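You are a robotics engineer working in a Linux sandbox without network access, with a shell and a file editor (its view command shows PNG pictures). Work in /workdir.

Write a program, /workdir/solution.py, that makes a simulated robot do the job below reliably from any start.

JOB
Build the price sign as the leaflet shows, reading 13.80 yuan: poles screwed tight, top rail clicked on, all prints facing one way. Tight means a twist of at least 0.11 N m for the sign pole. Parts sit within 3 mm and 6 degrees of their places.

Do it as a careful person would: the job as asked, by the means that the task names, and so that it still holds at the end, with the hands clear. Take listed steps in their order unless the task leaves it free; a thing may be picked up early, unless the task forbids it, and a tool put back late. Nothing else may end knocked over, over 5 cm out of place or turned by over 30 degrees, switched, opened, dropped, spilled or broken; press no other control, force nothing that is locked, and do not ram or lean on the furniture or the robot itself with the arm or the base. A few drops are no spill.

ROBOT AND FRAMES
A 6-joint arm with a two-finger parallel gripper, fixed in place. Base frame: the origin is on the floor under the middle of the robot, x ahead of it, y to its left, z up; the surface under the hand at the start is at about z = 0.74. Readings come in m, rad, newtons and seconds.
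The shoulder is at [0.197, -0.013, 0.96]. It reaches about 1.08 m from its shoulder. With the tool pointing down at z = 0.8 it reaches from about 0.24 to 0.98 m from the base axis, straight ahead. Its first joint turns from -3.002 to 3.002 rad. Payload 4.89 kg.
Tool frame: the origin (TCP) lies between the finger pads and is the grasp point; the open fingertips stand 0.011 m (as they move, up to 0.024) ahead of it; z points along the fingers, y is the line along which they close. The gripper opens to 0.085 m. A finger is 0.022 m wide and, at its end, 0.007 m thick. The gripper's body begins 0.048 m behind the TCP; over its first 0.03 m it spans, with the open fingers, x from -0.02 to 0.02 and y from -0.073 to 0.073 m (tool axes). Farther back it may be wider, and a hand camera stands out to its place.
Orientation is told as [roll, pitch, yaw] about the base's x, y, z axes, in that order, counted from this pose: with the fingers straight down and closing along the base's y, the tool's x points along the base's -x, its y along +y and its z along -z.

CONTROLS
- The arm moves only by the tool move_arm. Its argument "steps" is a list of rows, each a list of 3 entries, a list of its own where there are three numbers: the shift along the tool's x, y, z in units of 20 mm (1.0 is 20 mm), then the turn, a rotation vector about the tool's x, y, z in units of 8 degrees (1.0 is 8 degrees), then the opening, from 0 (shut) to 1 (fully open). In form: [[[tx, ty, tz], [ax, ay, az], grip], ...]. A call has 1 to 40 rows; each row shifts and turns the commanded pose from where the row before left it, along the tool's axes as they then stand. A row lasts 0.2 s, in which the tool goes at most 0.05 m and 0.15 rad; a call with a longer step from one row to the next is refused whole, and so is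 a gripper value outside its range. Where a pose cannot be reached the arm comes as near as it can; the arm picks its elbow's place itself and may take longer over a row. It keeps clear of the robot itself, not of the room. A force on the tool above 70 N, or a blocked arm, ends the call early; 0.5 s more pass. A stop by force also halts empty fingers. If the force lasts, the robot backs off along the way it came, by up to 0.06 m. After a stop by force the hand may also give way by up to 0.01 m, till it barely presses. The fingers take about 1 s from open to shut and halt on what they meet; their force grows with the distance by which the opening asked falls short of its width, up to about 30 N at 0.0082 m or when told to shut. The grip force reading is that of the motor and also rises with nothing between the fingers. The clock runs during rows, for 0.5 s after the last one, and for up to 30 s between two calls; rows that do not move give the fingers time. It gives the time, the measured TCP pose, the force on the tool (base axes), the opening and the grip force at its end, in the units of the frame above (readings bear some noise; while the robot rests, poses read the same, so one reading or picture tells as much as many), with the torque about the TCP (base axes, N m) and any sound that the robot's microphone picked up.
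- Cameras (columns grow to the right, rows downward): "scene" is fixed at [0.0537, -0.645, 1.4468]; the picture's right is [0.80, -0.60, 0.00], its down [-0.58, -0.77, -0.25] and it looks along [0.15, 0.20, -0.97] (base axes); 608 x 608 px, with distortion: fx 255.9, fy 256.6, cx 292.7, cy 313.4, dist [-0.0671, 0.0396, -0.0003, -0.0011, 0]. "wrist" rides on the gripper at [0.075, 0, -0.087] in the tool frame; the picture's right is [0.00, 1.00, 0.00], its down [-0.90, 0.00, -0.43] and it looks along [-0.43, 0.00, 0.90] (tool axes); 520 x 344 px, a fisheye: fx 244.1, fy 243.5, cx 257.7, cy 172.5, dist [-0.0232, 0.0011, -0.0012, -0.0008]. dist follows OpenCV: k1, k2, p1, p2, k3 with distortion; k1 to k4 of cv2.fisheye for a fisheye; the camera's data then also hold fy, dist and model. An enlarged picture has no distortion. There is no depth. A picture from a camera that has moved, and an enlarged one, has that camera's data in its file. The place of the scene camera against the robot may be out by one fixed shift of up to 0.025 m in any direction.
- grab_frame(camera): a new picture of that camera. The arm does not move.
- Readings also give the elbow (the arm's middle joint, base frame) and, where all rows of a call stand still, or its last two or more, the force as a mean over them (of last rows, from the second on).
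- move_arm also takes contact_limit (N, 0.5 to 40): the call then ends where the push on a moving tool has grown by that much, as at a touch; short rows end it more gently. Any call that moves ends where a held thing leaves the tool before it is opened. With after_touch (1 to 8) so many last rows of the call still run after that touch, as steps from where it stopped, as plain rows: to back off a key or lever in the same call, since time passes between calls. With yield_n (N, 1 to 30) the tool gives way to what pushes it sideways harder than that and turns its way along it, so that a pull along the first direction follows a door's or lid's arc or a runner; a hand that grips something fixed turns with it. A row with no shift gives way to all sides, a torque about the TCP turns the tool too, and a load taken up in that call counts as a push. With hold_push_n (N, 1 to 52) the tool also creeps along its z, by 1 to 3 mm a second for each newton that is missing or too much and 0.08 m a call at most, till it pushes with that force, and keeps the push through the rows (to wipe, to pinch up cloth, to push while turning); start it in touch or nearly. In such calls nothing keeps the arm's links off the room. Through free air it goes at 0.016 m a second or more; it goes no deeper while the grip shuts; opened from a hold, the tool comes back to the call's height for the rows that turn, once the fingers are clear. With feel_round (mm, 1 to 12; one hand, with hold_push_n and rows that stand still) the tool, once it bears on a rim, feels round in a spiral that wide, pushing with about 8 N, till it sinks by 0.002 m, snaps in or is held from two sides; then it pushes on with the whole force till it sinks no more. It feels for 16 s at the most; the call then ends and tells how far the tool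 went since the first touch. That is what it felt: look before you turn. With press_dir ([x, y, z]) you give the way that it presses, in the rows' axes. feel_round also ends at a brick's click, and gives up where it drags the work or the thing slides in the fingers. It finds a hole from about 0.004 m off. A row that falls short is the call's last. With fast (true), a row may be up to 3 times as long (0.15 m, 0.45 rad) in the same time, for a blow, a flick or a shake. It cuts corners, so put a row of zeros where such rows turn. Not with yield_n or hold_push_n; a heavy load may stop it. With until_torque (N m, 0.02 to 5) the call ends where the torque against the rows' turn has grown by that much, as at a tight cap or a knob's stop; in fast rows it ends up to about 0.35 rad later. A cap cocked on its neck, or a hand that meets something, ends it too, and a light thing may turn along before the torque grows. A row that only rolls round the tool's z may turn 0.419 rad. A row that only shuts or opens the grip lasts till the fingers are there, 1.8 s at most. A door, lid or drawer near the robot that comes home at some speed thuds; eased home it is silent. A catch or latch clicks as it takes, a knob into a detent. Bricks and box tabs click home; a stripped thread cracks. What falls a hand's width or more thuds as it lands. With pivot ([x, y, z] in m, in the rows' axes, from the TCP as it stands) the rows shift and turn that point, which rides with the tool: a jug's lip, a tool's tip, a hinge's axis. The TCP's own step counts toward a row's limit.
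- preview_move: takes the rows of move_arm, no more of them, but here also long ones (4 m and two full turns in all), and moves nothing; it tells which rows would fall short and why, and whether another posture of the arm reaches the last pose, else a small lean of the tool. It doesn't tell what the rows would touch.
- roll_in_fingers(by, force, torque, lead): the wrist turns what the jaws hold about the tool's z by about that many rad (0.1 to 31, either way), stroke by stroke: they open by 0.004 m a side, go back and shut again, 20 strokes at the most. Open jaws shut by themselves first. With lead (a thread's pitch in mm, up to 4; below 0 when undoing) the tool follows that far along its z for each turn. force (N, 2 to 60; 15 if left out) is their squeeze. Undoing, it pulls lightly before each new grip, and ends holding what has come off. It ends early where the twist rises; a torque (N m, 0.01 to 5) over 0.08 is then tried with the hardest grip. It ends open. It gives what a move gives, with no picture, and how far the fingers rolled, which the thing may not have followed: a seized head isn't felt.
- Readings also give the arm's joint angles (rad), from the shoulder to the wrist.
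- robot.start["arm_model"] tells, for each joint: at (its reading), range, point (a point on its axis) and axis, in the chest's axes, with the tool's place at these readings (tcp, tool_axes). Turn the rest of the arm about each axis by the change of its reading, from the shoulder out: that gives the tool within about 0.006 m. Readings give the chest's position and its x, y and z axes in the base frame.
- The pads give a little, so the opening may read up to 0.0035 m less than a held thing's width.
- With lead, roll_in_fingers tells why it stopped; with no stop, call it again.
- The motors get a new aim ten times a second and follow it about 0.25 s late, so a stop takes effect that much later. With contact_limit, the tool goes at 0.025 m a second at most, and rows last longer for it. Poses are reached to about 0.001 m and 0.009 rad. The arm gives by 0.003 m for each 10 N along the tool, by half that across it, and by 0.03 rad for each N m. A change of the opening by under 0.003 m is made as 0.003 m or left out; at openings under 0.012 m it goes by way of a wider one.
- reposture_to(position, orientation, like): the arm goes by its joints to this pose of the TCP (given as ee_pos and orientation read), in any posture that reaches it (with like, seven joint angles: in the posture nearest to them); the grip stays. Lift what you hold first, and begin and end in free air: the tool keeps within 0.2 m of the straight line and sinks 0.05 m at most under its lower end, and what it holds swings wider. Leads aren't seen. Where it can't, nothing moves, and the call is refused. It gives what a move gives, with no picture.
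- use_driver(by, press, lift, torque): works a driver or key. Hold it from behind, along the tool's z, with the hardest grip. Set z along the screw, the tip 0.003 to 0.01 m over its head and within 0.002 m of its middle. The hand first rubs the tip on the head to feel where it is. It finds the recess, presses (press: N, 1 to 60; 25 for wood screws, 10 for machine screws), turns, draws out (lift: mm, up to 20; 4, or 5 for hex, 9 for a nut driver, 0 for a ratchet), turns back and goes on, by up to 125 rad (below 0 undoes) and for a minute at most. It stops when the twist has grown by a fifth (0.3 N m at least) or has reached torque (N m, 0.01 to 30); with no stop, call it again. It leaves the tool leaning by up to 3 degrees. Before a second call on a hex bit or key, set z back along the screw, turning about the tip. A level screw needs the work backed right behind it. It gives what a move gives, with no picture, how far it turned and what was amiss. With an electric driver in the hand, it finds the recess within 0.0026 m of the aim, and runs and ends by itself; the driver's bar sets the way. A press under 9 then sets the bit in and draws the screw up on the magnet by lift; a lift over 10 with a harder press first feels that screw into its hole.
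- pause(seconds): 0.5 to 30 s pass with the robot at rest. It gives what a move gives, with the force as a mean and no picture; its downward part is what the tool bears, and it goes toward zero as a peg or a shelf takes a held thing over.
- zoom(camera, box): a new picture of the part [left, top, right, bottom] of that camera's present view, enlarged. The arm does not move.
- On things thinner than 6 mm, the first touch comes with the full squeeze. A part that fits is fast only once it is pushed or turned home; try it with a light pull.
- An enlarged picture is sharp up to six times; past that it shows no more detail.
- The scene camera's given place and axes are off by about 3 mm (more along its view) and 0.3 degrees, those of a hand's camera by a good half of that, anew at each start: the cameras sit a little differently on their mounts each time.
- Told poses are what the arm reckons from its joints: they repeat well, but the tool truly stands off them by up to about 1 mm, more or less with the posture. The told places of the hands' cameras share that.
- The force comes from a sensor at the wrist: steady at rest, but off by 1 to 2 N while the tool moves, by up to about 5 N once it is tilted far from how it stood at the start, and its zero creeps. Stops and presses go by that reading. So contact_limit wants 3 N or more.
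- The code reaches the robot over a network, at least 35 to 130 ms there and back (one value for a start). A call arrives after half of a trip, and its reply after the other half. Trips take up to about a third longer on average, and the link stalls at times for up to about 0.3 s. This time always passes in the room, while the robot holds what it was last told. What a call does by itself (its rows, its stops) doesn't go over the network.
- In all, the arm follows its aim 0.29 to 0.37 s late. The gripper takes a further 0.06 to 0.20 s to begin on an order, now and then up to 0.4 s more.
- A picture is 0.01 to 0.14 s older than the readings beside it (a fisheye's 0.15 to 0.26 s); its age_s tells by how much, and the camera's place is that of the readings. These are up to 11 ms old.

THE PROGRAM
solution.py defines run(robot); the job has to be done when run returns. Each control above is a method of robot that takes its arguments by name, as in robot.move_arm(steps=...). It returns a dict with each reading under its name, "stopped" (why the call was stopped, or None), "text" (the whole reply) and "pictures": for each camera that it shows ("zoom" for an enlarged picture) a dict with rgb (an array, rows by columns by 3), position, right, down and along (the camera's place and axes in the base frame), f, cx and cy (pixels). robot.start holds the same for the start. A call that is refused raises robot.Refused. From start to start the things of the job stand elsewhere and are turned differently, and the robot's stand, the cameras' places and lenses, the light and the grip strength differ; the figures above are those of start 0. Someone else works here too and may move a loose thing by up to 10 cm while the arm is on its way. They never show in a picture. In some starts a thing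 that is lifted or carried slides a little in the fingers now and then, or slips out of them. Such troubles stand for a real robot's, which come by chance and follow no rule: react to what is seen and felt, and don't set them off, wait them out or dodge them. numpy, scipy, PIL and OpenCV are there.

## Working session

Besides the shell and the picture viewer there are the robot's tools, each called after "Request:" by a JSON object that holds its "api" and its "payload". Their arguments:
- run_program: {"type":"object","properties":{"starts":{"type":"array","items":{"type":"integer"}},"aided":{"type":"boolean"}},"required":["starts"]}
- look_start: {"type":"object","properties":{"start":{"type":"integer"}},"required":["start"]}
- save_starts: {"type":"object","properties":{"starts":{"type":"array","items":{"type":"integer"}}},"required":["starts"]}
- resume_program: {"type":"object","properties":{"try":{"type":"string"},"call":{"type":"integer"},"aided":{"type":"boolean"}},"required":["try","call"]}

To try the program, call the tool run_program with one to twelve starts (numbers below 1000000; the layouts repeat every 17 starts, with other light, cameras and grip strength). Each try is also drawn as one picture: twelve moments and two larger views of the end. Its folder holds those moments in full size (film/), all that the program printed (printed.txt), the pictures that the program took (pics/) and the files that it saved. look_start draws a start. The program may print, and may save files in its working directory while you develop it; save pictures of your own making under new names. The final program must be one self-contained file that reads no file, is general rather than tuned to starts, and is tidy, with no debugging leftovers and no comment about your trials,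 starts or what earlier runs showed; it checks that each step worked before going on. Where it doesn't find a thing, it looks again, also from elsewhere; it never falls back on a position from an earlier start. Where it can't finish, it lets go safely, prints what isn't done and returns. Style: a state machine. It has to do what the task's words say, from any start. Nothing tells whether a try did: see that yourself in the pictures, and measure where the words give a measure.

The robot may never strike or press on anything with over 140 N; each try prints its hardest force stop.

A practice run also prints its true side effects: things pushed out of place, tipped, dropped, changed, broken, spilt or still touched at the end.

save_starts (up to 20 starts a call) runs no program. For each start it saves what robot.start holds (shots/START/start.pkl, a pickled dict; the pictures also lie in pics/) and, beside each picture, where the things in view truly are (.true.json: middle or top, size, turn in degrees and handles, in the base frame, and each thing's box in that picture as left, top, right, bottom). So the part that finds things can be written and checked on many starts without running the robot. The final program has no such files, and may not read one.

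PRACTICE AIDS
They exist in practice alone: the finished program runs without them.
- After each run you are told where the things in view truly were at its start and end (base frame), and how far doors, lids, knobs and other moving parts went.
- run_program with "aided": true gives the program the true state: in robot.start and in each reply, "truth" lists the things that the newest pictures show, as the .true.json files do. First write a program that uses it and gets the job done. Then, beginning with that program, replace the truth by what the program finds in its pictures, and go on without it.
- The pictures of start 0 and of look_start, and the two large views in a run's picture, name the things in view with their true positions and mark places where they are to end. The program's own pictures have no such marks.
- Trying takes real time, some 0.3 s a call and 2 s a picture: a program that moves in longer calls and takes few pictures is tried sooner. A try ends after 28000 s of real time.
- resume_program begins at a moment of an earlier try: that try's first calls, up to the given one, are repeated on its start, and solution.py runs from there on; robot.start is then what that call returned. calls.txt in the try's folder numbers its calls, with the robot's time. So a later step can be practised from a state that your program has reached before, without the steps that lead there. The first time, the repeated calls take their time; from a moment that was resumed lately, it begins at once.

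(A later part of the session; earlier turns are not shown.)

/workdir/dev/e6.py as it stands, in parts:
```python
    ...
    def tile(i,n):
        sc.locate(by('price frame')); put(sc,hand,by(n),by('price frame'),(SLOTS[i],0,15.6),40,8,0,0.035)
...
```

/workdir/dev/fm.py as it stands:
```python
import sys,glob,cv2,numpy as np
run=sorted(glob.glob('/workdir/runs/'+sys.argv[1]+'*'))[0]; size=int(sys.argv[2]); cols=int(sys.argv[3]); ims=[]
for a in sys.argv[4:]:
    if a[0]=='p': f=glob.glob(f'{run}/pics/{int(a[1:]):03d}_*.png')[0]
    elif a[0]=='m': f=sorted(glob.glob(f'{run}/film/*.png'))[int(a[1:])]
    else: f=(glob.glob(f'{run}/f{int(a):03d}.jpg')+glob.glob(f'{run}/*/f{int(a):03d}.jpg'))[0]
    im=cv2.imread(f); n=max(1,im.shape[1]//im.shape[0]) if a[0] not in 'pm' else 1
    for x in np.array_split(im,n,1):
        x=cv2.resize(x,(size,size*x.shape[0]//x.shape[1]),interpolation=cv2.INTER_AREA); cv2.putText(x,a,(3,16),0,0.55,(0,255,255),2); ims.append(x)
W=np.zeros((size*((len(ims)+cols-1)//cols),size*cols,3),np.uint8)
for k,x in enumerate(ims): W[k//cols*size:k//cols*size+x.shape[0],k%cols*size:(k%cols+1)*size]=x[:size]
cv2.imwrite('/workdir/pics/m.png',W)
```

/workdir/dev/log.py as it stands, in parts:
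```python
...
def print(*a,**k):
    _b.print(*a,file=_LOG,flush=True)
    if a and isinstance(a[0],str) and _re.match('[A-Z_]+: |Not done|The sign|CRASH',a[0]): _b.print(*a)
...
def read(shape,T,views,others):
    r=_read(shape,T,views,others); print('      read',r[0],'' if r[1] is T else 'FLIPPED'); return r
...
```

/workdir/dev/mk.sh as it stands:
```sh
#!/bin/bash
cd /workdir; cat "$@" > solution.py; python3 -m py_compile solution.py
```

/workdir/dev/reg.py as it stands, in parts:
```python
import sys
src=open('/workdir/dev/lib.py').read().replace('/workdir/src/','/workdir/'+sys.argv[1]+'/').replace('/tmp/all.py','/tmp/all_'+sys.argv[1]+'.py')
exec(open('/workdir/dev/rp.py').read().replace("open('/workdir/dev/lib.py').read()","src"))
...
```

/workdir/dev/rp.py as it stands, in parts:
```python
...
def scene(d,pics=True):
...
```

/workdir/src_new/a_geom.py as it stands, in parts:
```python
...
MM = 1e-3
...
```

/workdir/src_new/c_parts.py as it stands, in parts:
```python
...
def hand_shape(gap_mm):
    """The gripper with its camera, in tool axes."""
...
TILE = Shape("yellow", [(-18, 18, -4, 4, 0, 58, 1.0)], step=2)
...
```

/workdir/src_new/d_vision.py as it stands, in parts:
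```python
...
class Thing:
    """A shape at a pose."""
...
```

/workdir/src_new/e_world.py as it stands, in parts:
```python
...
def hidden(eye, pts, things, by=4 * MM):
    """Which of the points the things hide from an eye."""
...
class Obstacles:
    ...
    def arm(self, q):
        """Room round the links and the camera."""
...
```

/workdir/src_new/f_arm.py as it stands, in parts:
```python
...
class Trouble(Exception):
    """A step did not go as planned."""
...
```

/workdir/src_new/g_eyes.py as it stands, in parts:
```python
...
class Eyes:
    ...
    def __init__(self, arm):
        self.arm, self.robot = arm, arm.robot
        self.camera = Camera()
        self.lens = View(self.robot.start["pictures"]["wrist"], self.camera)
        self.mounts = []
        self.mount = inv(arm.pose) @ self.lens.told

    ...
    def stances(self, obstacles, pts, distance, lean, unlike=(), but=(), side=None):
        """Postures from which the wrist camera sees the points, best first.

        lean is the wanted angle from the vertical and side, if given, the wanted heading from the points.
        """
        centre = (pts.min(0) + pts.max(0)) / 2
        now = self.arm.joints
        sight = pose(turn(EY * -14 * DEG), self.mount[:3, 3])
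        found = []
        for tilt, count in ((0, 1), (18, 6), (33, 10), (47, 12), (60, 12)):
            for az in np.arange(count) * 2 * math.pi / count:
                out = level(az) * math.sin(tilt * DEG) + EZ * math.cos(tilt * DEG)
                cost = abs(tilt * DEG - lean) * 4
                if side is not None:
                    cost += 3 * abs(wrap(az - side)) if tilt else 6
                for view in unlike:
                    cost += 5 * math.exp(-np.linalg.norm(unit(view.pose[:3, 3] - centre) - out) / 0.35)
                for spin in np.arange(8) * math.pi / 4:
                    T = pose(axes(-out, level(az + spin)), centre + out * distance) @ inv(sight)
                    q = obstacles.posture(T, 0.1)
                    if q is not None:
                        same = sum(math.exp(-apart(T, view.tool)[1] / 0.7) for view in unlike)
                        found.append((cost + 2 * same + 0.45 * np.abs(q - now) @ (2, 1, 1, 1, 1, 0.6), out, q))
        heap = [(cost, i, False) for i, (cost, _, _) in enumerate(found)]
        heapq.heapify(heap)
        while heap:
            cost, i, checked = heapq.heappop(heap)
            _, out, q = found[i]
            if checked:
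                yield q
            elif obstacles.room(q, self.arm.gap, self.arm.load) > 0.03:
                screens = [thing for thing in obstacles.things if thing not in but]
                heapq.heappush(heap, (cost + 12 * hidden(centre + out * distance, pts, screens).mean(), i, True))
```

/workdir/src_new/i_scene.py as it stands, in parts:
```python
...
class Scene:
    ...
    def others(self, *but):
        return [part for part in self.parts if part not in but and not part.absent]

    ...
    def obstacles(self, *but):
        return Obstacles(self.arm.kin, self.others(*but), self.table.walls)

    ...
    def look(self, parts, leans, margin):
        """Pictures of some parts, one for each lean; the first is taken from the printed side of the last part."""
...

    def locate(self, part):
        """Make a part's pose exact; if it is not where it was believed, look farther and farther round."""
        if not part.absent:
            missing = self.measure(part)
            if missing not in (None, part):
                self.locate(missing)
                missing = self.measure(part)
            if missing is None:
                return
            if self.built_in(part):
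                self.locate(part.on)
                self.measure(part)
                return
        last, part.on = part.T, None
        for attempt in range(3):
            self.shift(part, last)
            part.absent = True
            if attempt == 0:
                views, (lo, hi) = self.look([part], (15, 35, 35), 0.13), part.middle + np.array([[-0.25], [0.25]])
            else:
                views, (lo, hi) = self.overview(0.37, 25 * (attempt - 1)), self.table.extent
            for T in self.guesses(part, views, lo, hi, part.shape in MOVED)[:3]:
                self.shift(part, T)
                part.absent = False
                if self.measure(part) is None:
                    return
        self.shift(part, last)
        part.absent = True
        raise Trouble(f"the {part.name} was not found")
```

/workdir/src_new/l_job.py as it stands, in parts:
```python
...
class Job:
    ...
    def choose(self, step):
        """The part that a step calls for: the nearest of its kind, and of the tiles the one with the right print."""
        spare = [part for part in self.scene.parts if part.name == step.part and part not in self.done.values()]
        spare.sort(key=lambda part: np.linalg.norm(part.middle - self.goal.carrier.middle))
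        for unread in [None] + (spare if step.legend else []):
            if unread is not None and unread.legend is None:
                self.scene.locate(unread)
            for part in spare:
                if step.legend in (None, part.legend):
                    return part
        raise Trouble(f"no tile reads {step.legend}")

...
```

```bash
cd /workdir; cp -r src src_041; python3 - <<'E'
import sys
sys.path.insert(0,'/workdir/dev'); from sub import *
sub('g_eyes.py','''        self.mounts = []
''','''        self.mounts, self.phase = [], 0.0
''')
sub('g_eyes.py','''        lean is the wanted angle from the vertical and side, if given, the wanted heading from the points.
        """
''','''        lean is the wanted angle from the vertical and side, if given, the wanted heading from the points.
        The choice of headings is turned a little each time, so that a second look is never the same as the first.
        """
        self.phase = (self.phase + 0.382) % 1
''')
sub('g_eyes.py','''            for az in np.arange(count) * 2 * math.pi / count:''','''            for az in (np.arange(count) + self.phase) * 2 * math.pi / count:''')
sub('g_eyes.py','''@ (2, 1, 1, 1, 1, 0.6), out, q))
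        heap = [(cost, i, False) for i, (cost, _, _) in enumerate(found)]''','''@ (2, 1, 1, 1, 1, 0.6), T, q))
        heap = [(cost, i, False) for i, (cost, _, _) in enumerate(found)]''')
sub('g_eyes.py','''            _, out, q = found[i]''','''            _, T, q = found[i]''')
sub('g_eyes.py','''                screens = [thing for thing in obstacles.things if thing not in but]
                heapq.heappush(heap, (cost + 12 * hidden(centre + out * distance, pts, screens).mean(), i, True))''','''                screens = [thing for thing in obstacles.things if thing not in but]
                screens.append(Thing(hand_shape(round(self.arm.gap / MM)), T))
                heapq.heappush(heap, (cost + 12 * hidden((T @ sight)[:3, 3], pts, screens).mean(), i, True))''')
sub('i_scene.py','''    def locate(self, part):
''','''    def decipher(self, tile):
        """Read a tile, if need be from pictures of that tile alone."""
        self.locate(tile)
        if tile.legend is None:
            tile.legend, tile.T = read(TILE, tile.T, self.look([tile], (55, 45), 0.02), self.others(tile))

    def locate(self, part):
''')
sub('l_job.py','''                self.scene.locate(unread)
''','''                self.scene.decipher(unread)
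''')
sub('l_job.py','''        raise Trouble(f"no tile reads {step.legend}")''','''        for tile in spare:
            tile.legend = None
        raise Trouble(f"no tile reads {step.legend}")''')
E
grep -n "def hand_shape" -A25 src/*.py | head -60; grep -n "^def hidden" -A25 src/*.py; cat dev/log.py | head -80
```

```text
src/c_parts.py:50:def hand_shape(gap_mm):
src/c_parts.py-51-    """The gripper with its camera, in tool axes."""
src/c_parts.py-52-    g, tip = gap_mm / 2, finger_tip(gap_mm * MM) / MM
src/c_parts.py-53-    steps = [(6.8, g, g + 7, tip - 1.3, tip), (9.3, g, g + 7, tip - 3.8, tip - 1.3),
src/c_parts.py-54-             (11, g, g + 7, tip - 38, tip - 3.8), (9, g + 7, g + 13, tip - 40, tip - 9),
src/c_parts.py-55-             (15, g, g + 34, tip - 58, tip - 38), (20, 0.7 * g, max(g + 34, 0.6 * g + 50), tip - 75, tip - 56),
src/c_parts.py-56-             (20, 0, 0.3 * g + 63, -105, -48)]
src/c_parts.py-57-    boxes = [(-x, x, *sorted((s * y0, s * y1)), z0, z1, 0) for x, y0, y1, z0, z1 in steps for s in (-1, 1)]
src/c_parts.py-58-    boxes += [(-38, 38, -38, 38, -150, -78, 0), (-58, -38, -18, 18, -127, -80, 0)]
src/c_parts.py-59-    return Shape("hand", boxes, step=30)
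src/c_parts.py-60-
src/c_parts.py-61-
src/c_parts.py-62-def finger_tip(gap):
src/c_parts.py-63-    """How far the fingertips stand ahead of the TCP at an opening."""
src/c_parts.py-64-    return math.sqrt(0.0575 ** 2 - (gap / 2 - 0.0055) ** 2) - 0.033
src/c_parts.py-65-
src/c_parts.py-66-
src/c_parts.py-67-BASE = Shape("grey", [(-105, 105, -45, 45, 0, 12, 2.0)], [(x, 0, 4, 12, 24, 1.7) for x in STUDS], dim=8)
src/c_parts.py-68-STAND = Shape("grey", [(-105, 105, -45, 45, 0, 12, 2.0)],
src/c_parts.py-69-              [rod for x in STUDS for rod in ((x, 0, 10.8, 12, 82, 0.3), (x, 0, 4.1, 82, 96, 1.0))], dim=8)
src/c_parts.py-70-POLE = Shape("grey", rods=[(0, 0, 10.8, 0, 70, 0.3), (0, 0, 4.1, 70, 84, 1.0)], rings=[(0, 0, 10.8, 15)], step=2)
src/c_parts.py-71-FRAME = frame_shape()
src/c_parts.py-72-TILE = Shape("yellow", [(-18, 18, -4, 4, 0, 58, 1.0)], step=2)
src/c_parts.py-73-RAIL = rail_shape()
src/c_parts.py-74-CLOSED_FRAME = stacked(FRAME, RAIL, 75.6)
src/c_parts.py-75-CARD = Shape("grey", [(-80, 80, -2, 2, 0, 60, 0.2)])
src/e_world.py:16:def hidden(eye, pts, things, by=4 * MM):
src/e_world.py-17-    """Which of the points the things hide from an eye."""
src/e_world.py-18-    rays = pts - eye
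src/e_world.py-19-    dist = np.linalg.norm(rays, axis=1)
src/e_world.py-20-    rays /= dist[:, None]
src/e_world.py-21-    hit = np.zeros(len(pts), bool)
src/e_world.py-22-    for thing in things:
src/e_world.py-23-        to = thing.middle - eye
src/e_world.py-24-        if np.linalg.norm(to - rays * (rays @ to)[:, None], axis=1).min() < thing.shape.radius:
src/e_world.py-25-            hit |= thing.cast(eye, rays)[0] < dist - by
src/e_world.py-26-    return hit
src/e_world.py-27-
src/e_world.py-28-
src/e_world.py-29-class Obstacles:
src/e_world.py-30-    """A snapshot of the things, the table and the walls, for asking how much room the arm has."""
src/e_world.py-31-
src/e_world.py-32-    FAR = 0.04
src/e_world.py-33-
src/e_world.py-34-    def __init__(self, kin, things, walls):
src/e_world.py-35-        self.kin, self.things, self.walls = kin, things, walls
src/e_world.py-36-        pts = np.vstack([apply(t.T, t.shape.skin) for t in things] + [np.zeros((1, 3))])
src/e_world.py-37-        self.pts, self.tree = pts, cKDTree(pts)
src/e_world.py-38-
src/e_world.py-39-    def near(self, centre, radius):
src/e_world.py-40-        return self.pts[self.tree.query_ball_point(centre, radius + self.FAR)]
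src/e_world.py-41-

import re as _re, builtins as _b, time as _t, pickle as _pk, traceback as _tb
_LOG=open('log.txt','w'); _T0=_t.time()
def print(*a,**k):
    _b.print(*a,file=_LOG,flush=True)
    if a and isinstance(a[0],str) and _re.match('[A-Z_]+: |Not done|The sign|CRASH',a[0]): _b.print(*a)
np.set_printoptions(precision=1,suppress=True,linewidth=200)
_TRUTH=[]
class Logged:
    def __init__(self,robot):
        self._r=robot; self.start=robot.start; self.Refused=robot.Refused; self.n=0; self.last=robot.start
    def __getattr__(self,name):
        if name.startswith('_'): raise AttributeError(name)
        f=getattr(self._r,name)
        def call(**k):
            self.n+=1
            try: r=f(**k)
            except self.Refused as e: print('  refused',name,str(e)[:200]); raise
            self.n+=0; self.last=r if 't' in r else self.last
            if name in('zoom','grab_frame'): _TRUTH[:]=r.get('truth',[])
            if name in('zoom','grab_frame'): print(f'  [{self.n}]',name,k)
            elif name!='preview_move':
                keep=[l for l in r['text'].split('\n') if not _re.match('joint|elbow|chest|orient|mean force|ft_torque|grasp_force',l)]
                print(f'  [{self.n}]',name,{a:(len(b) if a=='steps' else b) for a,b in k.items() if a!='press_dir'},'; '.join(keep).replace('; the commanded pose',';cp')[:430])
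            return r
        return call
_NF=[0]
def save_fit(fit,tag=''):
    ims=[]
    for v,m in list(zip(fit.views,fit.matches))[:3]:
        im=np.ascontiguousarray(v.rgb).copy()
        if len(m[0]):
            r,_,_,sc=residuals(v,fit.T,m); uv=v.project(apply(fit.T,m[0]))
            for p,w,e,s,kd in zip(uv,m[3],r,sc,m[4]):
                c=((0,255,0) if kd==0 else (0,255,255)) if (w>0 and abs(e)<0.45*MM+0.8/s) else (255,0,255)
                cv2.circle(im,tuple(int(a) for a in np.round(np.clip(p,-1e3,1e3)*16)),18,c,-1,cv2.LINE_AA,4)
        ims.append(cv2.resize(im,(520,520)))
    _NF[0]+=1; cv2.imwrite(f'f{_NF[0]:03d}.jpg',np.hstack(ims)[...,::-1]); return _NF[0]
SHAPE_NAMES={globals()[n]:n for n in 'CLOSED_FRAME BASE STAND POLE FRAME TILE RAIL CARD STAR TILE_HOLDER CARD_HOLDER LEAFLET'.split()}
_trusted=trusted
_TN={BASE:'sign base',STAND:'sign base',FRAME:'price frame',CLOSED_FRAME:'price frame',CARD:'name card',STAR:'starburst',POLE:'pole',RAIL:'top rail',TILE:' tile'}
def true_of(shape,T,truth):
    m=apply(T,{STAND:BASE,CLOSED_FRAME:FRAME}.get(shape,shape).middle)
    c=[t for t in truth if _TN.get(shape,'?') in t['name']]
    if not c: return ''
    t=min(c,key=lambda t:np.linalg.norm(t['centre']-m)); e=(m-t['centre'])@T[:3,:3]*1000
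    return 'ERR%s %s tilt %.0f/%s'%('!' if np.linalg.norm(e)>3.5 else '',e,math.acos(np.clip(T[2,2],-1,1))/DEG,t['tilt'])
def trusted(fit):
    import sys
    ok=_trusted(fit); d=untwist(inv(fit.guess)@fit.T)
    print('      fit',save_fit(fit),sys._getframe(1).f_code.co_name,SHAPE_NAMES[fit.shape],'OK' if ok else 'BAD','%.2f %.2f'%(fit.share,fit.firm),fit.count,d[:3]*1000,d[3:]/DEG,true_of(fit.shape,fit.T,_TRUTH)); return ok
_SNAP=open('snaps.pkl','wb'); _VIEWS=[]
_view=Eyes._view
def _v(self,picture):
    v=_view(self,picture); v.call=self.robot.n; v.truth=list(_TRUTH); _VIEWS[:]=_VIEWS[-3:]+[v]; return v
Eyes._view=_v
def _snap(cls,name):
    f=getattr(cls,name)
    def g(self,*a):
        sc=self if cls is Scene else self.scene; arm=sc.arm; ix=lambda p:sc.parts.index(p) if p in sc.parts else None
        pl=lambda p:p and (ix(p.carrier),p.offset,p.entry,p.rest)
        d=dict(tag=name,nf=_NF[0]+1,call=arm.robot.n,parts=[(p.name,SHAPE_NAMES[p.shape],p.T,ix(p.on),p.legend,p.absent,pl(p.home)) for p in sc.parts],
               fix=sc.eyes.camera.fix,tint=sc.eyes.camera.tint,mount=sc.eyes.mount,table=(sc.table.T,sc.table.half,sc.table.walls),aim=arm.aim,gap=arm.gap,
               load=arm.load and (SHAPE_NAMES[arm.load.shape],arm.load.T),part=ix(a[0] if cls is Scene else self.part),goal=pl(getattr(self,'goal',None)))
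        try: return f(self,*a)
        finally:
            vs=a[1] if cls is Scene else [v for v in _VIEWS if v.call>d['call']]
            d['views']=[(v.call,v.tool,v.gap,[(SHAPE_NAMES[t.shape],t.T) for t in v.load],v.truth) for v in vs]
            _pk.dump(d,_SNAP); _SNAP.flush()
    setattr(cls,name,g)
for _c,_n in ((Scene,'settle'),(Scene,'guesses'),(Hand,'inspect'),(Job,'plan')): _snap(_c,_n)
def _wrap(cls,name,show):
    f=getattr(cls,name)
    def g(self,*a,**k):
        r=f(self,*a,**k); s=show(self,r,*a)
        if s: print('    ',name,s)
        return r
    setattr(cls,name,g)
_wrap(Hand,'height',lambda s,r,p:'%.1f off %s'%(r*1000,untwist(inv(p.T)@s.arm.pose@s.arm.load.T)[:2]*1000))
_wrap(Job,'error',lambda s,r,p,g:r[0]<0.03 and '%s %.1f %.1f %.1f°'%(p.name,r[0]*1000,r[1]*1000,r[2]/DEG))
```

```bash
cd /workdir; python3 - <<'E'
L=[l.split() for l in open('runs/041_start114/calls.txt')]
n=[l[-1] for l in L]
r=[i for i,x in enumerate(n) if 'roll' in x]; print([L[i] for i in r])
for l in L[r[-1]:r[-1]+40]: print(*l)
E
cat dev/probe.py
```

```text
[['113', '265.9', 's', 'roll_in_fingers'], ['114', '312.8', 's', 'roll_in_fingers'], ['163', '466.4', 's', 'roll_in_fingers'], ['164', '513.8', 's', 'roll_in_fingers']]
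164 513.8 s roll_in_fingers
165 515.2 s move_arm
166 516.9 s move_arm
167 517.2 s preview_move
168 519.9 s move_arm
169 521.0 s pause
170 521.0 s zoom
171 521.1 s preview_move
172 525.5 s move_arm
173 526.5 s pause
174 526.6 s zoom
175 527.2 s preview_move
176 531.0 s move_arm
177 532.0 s pause
178 532.0 s zoom
179 532.2 s preview_move
180 535.7 s move_arm
181 536.8 s pause
182 536.8 s zoom
183 547.6 s move_arm
184 547.7 s preview_move
185 552.7 s move_arm
186 553.7 s pause
187 553.8 s zoom
188 554.9 s move_arm
189 556.8 s move_arm
190 558.4 s move_arm
191 560.3 s move_arm
192 561.4 s pause
193 561.4 s zoom
194 561.9 s preview_move
195 570.6 s move_arm
196 571.6 s move_arm
197 572.6 s pause
198 572.6 s zoom
199 573.9 s move_arm
200 575.0 s move_arm
201 576.6 s move_arm
202 578.2 s move_arm
203 579.9 s move_arm
def run(robot):
    print(robot.start['text'][:700])
    r=robot.pause(seconds=0.6); print('force',r['ft_force'])
    r=robot.grab_frame(camera='wrist')
    for t in r.get('truth',[]):
        if any(k in t['name'] for k in ('card','frame','rail','base','star')) and 'holder' not in t['name']: print({k:v for k,v in t.items() if k not in ('box','handles')})
```

```bash
cd /workdir; sed -n 203,275p runs/041_start114/calls.txt | tr '\n' ';' | sed 's/ s / /g; s/move_arm/M/g; s/preview_move/pv/g'
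```

```text
203 579.9 M;204 580.0 pv;205 582.4 M;206 582.5 pv;207 585.3 M;208 586.3 pause;209 586.4 zoom;210 586.5 pv;211 591.5 M;212 592.5 pause;213 592.5 zoom;214 592.8 pv;215 595.9 M;216 597.0 pause;217 597.0 zoom;218 597.2 pv;219 601.5 M;220 602.6 pause;221 602.6 zoom;222 606.3 M;223 606.4 pv;224 612.7 M;225 613.7 pause;226 613.8 zoom;227 614.9 M;228 617.0 M;229 618.8 M;230 620.7 M;231 620.9 pv;232 629.7 M;233 631.2 M;234 632.5 M;235 633.5 pause;236 633.6 zoom;237 638.5 M;238 639.6 M;239 642.4 M;240 643.9 M;241 645.7 M;242 646.0 pv;243 649.1 M;244 650.2 pause;245 650.2 zoom;246 650.3 pv;247 655.5 M;248 656.5 pause;249 656.5 zoom;250 657.8 pv;251 663.9 M;252 664.9 pause;253 665.0 zoom;254 665.1 pv;255 670.3 M;256 671.3 pause;257 671.4 zoom;258 676.3 pv;259 681.5 M;260 682.5 pause;261 682.5 zoom;262 682.7 pv;263 687.8 M;264 688.9 pause;265 688.9 zoom;266 694.9 M;267 695.0 pv;268 698.3 M;269 699.4 pause;270 699.4 zoom;271 700.4 M;272 702.4 M;273 704.1 M;274 706.1 M;275 706.4 pv;
```

```bash
cd /workdir; cp dev/probe.py solution.py; python3 dev/fm.py 041_start114 400 3 p$(ls runs/041_start114/pics/*.png | xargs -n1 basename | cut -c1-3 | awk '$1>195' | head -1) $(ls runs/041_start114/pics/*.png | xargs -n1 basename | cut -c1-3 | awk '$1>195 {print "p"$1}' | sed -n 2,9p)
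```

```text
(no output)
```

Request:
{"api": "resume_program", "payload": {"try": "041_start114", "call": 205, "aided": true}}

```text
start 114: the program ran to its end; ended at 584 s after 2 calls; force stops 0; side effects: none; picture: runs/043_start114/film.png
truly, at the start (base frame, m): sign base middle [0.329, 0.468, 0.752], turned -15.0 degrees; price frame middle [0.801, 0.75, 0.782], turned 159.0 degrees; yuan tile middle [0.266, 0.69, 0.781], turned 9.0 degrees; number one tile middle [0.173, 0.756, 0.781], turned 9.0 degrees; number three tile middle [0.106, 0.664, 0.781], turned 9.0 degrees; number eight tile middle [0.12, 0.747, 0.781], turned 9.0 degrees; number zero tile middle [0.212, 0.681, 0.781], turned 9.0 degrees; name card middle [0.665, 0.521, 0.782], turned 3.0 degrees; orange starburst middle [0.796, 0.491, 0.795], turned 3.0 degrees; sign pole middle [0.501, 0.495, 0.751], turned 141.0 degrees; sign pole middle [0.812, 0.617, 0.751], turned 179.0 degrees; top rail middle [0.615, 0.622, 0.755], turned -20.0 degrees; number seven tile middle [0.159, 0.672, 0.781], turned 9.0 degrees; tile holder middle [0.179, 0.717, 0.754], turned 9.0 degrees; number five tile middle [0.226, 0.764, 0.781], turned 9.0 degrees
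truly, at the end (base frame, m): sign base middle [0.329, 0.468, 0.752], turned -15.0 degrees; price frame middle [0.016, 0.514, 0.782], turned 180.0 degrees; yuan tile middle [0.266, 0.69, 0.781], turned 9.0 degrees; number one tile middle [0.173, 0.756, 0.781], turned 9.0 degrees; number three tile middle [0.106, 0.664, 0.781], turned 9.0 degrees; number eight tile middle [0.12, 0.747, 0.781], turned 9.0 degrees; number zero tile middle [0.212, 0.681, 0.781], turned 9.0 degrees; name card middle [0.665, 0.521, 0.782], turned 3.0 degrees; orange starburst middle [0.796, 0.491, 0.795], turned 3.0 degrees; sign pole middle [0.262, 0.486, 0.794], turned 128.0 degrees; sign pole middle [0.397, 0.45, 0.794], turned -148.0 degrees; top rail middle [0.615, 0.622, 0.755], turned -20.0 degrees; number seven tile middle [0.159, 0.672, 0.781], turned 9.0 degrees; tile holder middle [0.179, 0.717, 0.754], turned 9.0 degrees
t: 582.4
ee_pos: [-0.0407, 0.4187, 0.9561]
orientation: [-0.002, -0.573, 1.056]
ft_force: [0.0, 0.2, -2.4]
ft_torque: [0.14, -0.11, -0.05]
finger_gap: 0.0324
grasp_force: 0.0
joint angles: [1.672, -0.129, 0.0, 2.454, 2.81, 1.89, 0.536]
elbow: [0.0589, -0.0551, 1.3811]
out of reach, approached as far as the arm can: row 8 (row 8: the arm would meet the robot's body; short by 0.003 m and 0.017 rad)
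joints allow a turn about the tool's z of: [2.443, -3.491]
chest position: [0.0001, 0.0001, 0.96]
chest axes: [[1.0, 0.0, 0.0], [0.0, 1.0, 0.0], [0.0, 0.0, 1.0]]
force [-0.1, 0.2, -2.1]
{'name': 'sign base', 'centre': [0.329, 0.468, 0.752], 'size': [0.21, 0.09, 0.024], 'yaw': -15.0, 'tilt': 0, 'foot_top_z': [0.74, 0.764]}
{'name': 'price frame', 'centre': [0.016, 0.514, 0.782], 'size': [0.244, 0.028, 0.084], 'yaw': 180.0, 'tilt': 0, 'foot_top_z': [0.74, 0.824]}
{'name': 'name card', 'centre': [0.665, 0.521, 0.782], 'size': [0.16, 0.004, 0.06], 'yaw': 3.0, 'tilt': 0, 'foot_top_z': [0.752, 0.812]}
{'name': 'orange starburst', 'centre': [0.796, 0.491, 0.795], 'size': [0.056, 0.008, 0.086], 'yaw': 3.0, 'tilt': 0, 'foot_top_z': [0.752, 0.838]}
{'name': 'top rail', 'centre': [0.615, 0.622, 0.755], 'size': [0.244, 0.022, 0.031], 'yaw': -20.0, 'tilt': 0, 'foot_top_z': [0.74, 0.771]}
```

```bash
cd /workdir; dev/mk.sh src/[a-l]_*.py dev/log.py; python3 -c "
import ast;ast.parse(open('solution.py').read())"; cat dev/st.py; cat dev/lg
```

```text
import sys,glob,re,collections,numpy as np
D=collections.defaultdict(lambda:[[],[],[]])
for pat in sys.argv[1:]:
  for r in sorted(glob.glob('/workdir/runs/'+pat+'*')):
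    for l in open(r+'/log.txt'):
        m=re.match(r'\s+fit (\d+) (\w+) (\w+) (OK|BAD) ([\d.]+) ([\d.]+) (\d+) .*?(ERR!?) \[(.*?)\] tilt (\d+)/(\d+)',l)
        if not m: continue
        n,c,s,ok,sh,fi,cnt,e,v,t0,t1=m.groups(); err=np.linalg.norm([float(x) for x in v.split()]); t0,t1=int(t0),int(t1)
        bad=err>3.5 or abs(min(t0,180-t0)-min(t1,180-t1))>6
        if ok=='OK': D[c,s][int(bad)].append((float(sh),float(fi),err,r.split('start')[1][:4]+':'+n))
        elif not bad: D[c,s][2].append((float(sh),int(cnt),r.split('start')[1][:4]+':'+n))
for k,(g,b,x) in sorted(D.items()):
    print(*k,len(g),'share',np.percentile([a[0] for a in g] or [0],(0,3,20)).round(2),'err95 %.1f'%np.percentile([a[2] for a in g] or [0],95))
    if b: print('    accepted wrong',len(b),' '.join('%.2f/%.0f(%s)'%(a[0],a[2],a[3]) for a in sorted(b)[::-1][:9]))
    if x: print('    refused right',len(x),' '.join('%.2f/%d(%s)'%a for a in sorted(x)[:7]))
#!/bin/bash
# condensed log: drop plain moves/pictures
f=$(ls -d /workdir/runs/$1* | head -1)/log.txt
grep -v -E "^  \[[0-9]+\] (zoom|pause|grab_frame)|== next|hold_push_n': 2\}" $f | grep -v -P "^  \[[0-9]+\] move_arm \{'steps': [0-9]+\} t:.*finger_gap: [0-9.-]+$" | sed -E "s/ee_pos: //; s/ft_force: /F/; s/finger_gap: /gap /; s/move_arm \{'steps': /mv{/; s/'//g; s/stopped in row ([0-9]+): the force on the tool changed by as much as was asked.*/TOUCH \1/; s/the tool went since the first touch:/went/; s/contact_limit: /cl/; s/hold_push_n: /push/; s/ t: [0-9.]+;//; s/ real [0-9]+//; s/^ +/ /; s/  +/ /g" | uniq | cut -c1-${2:-250}
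```

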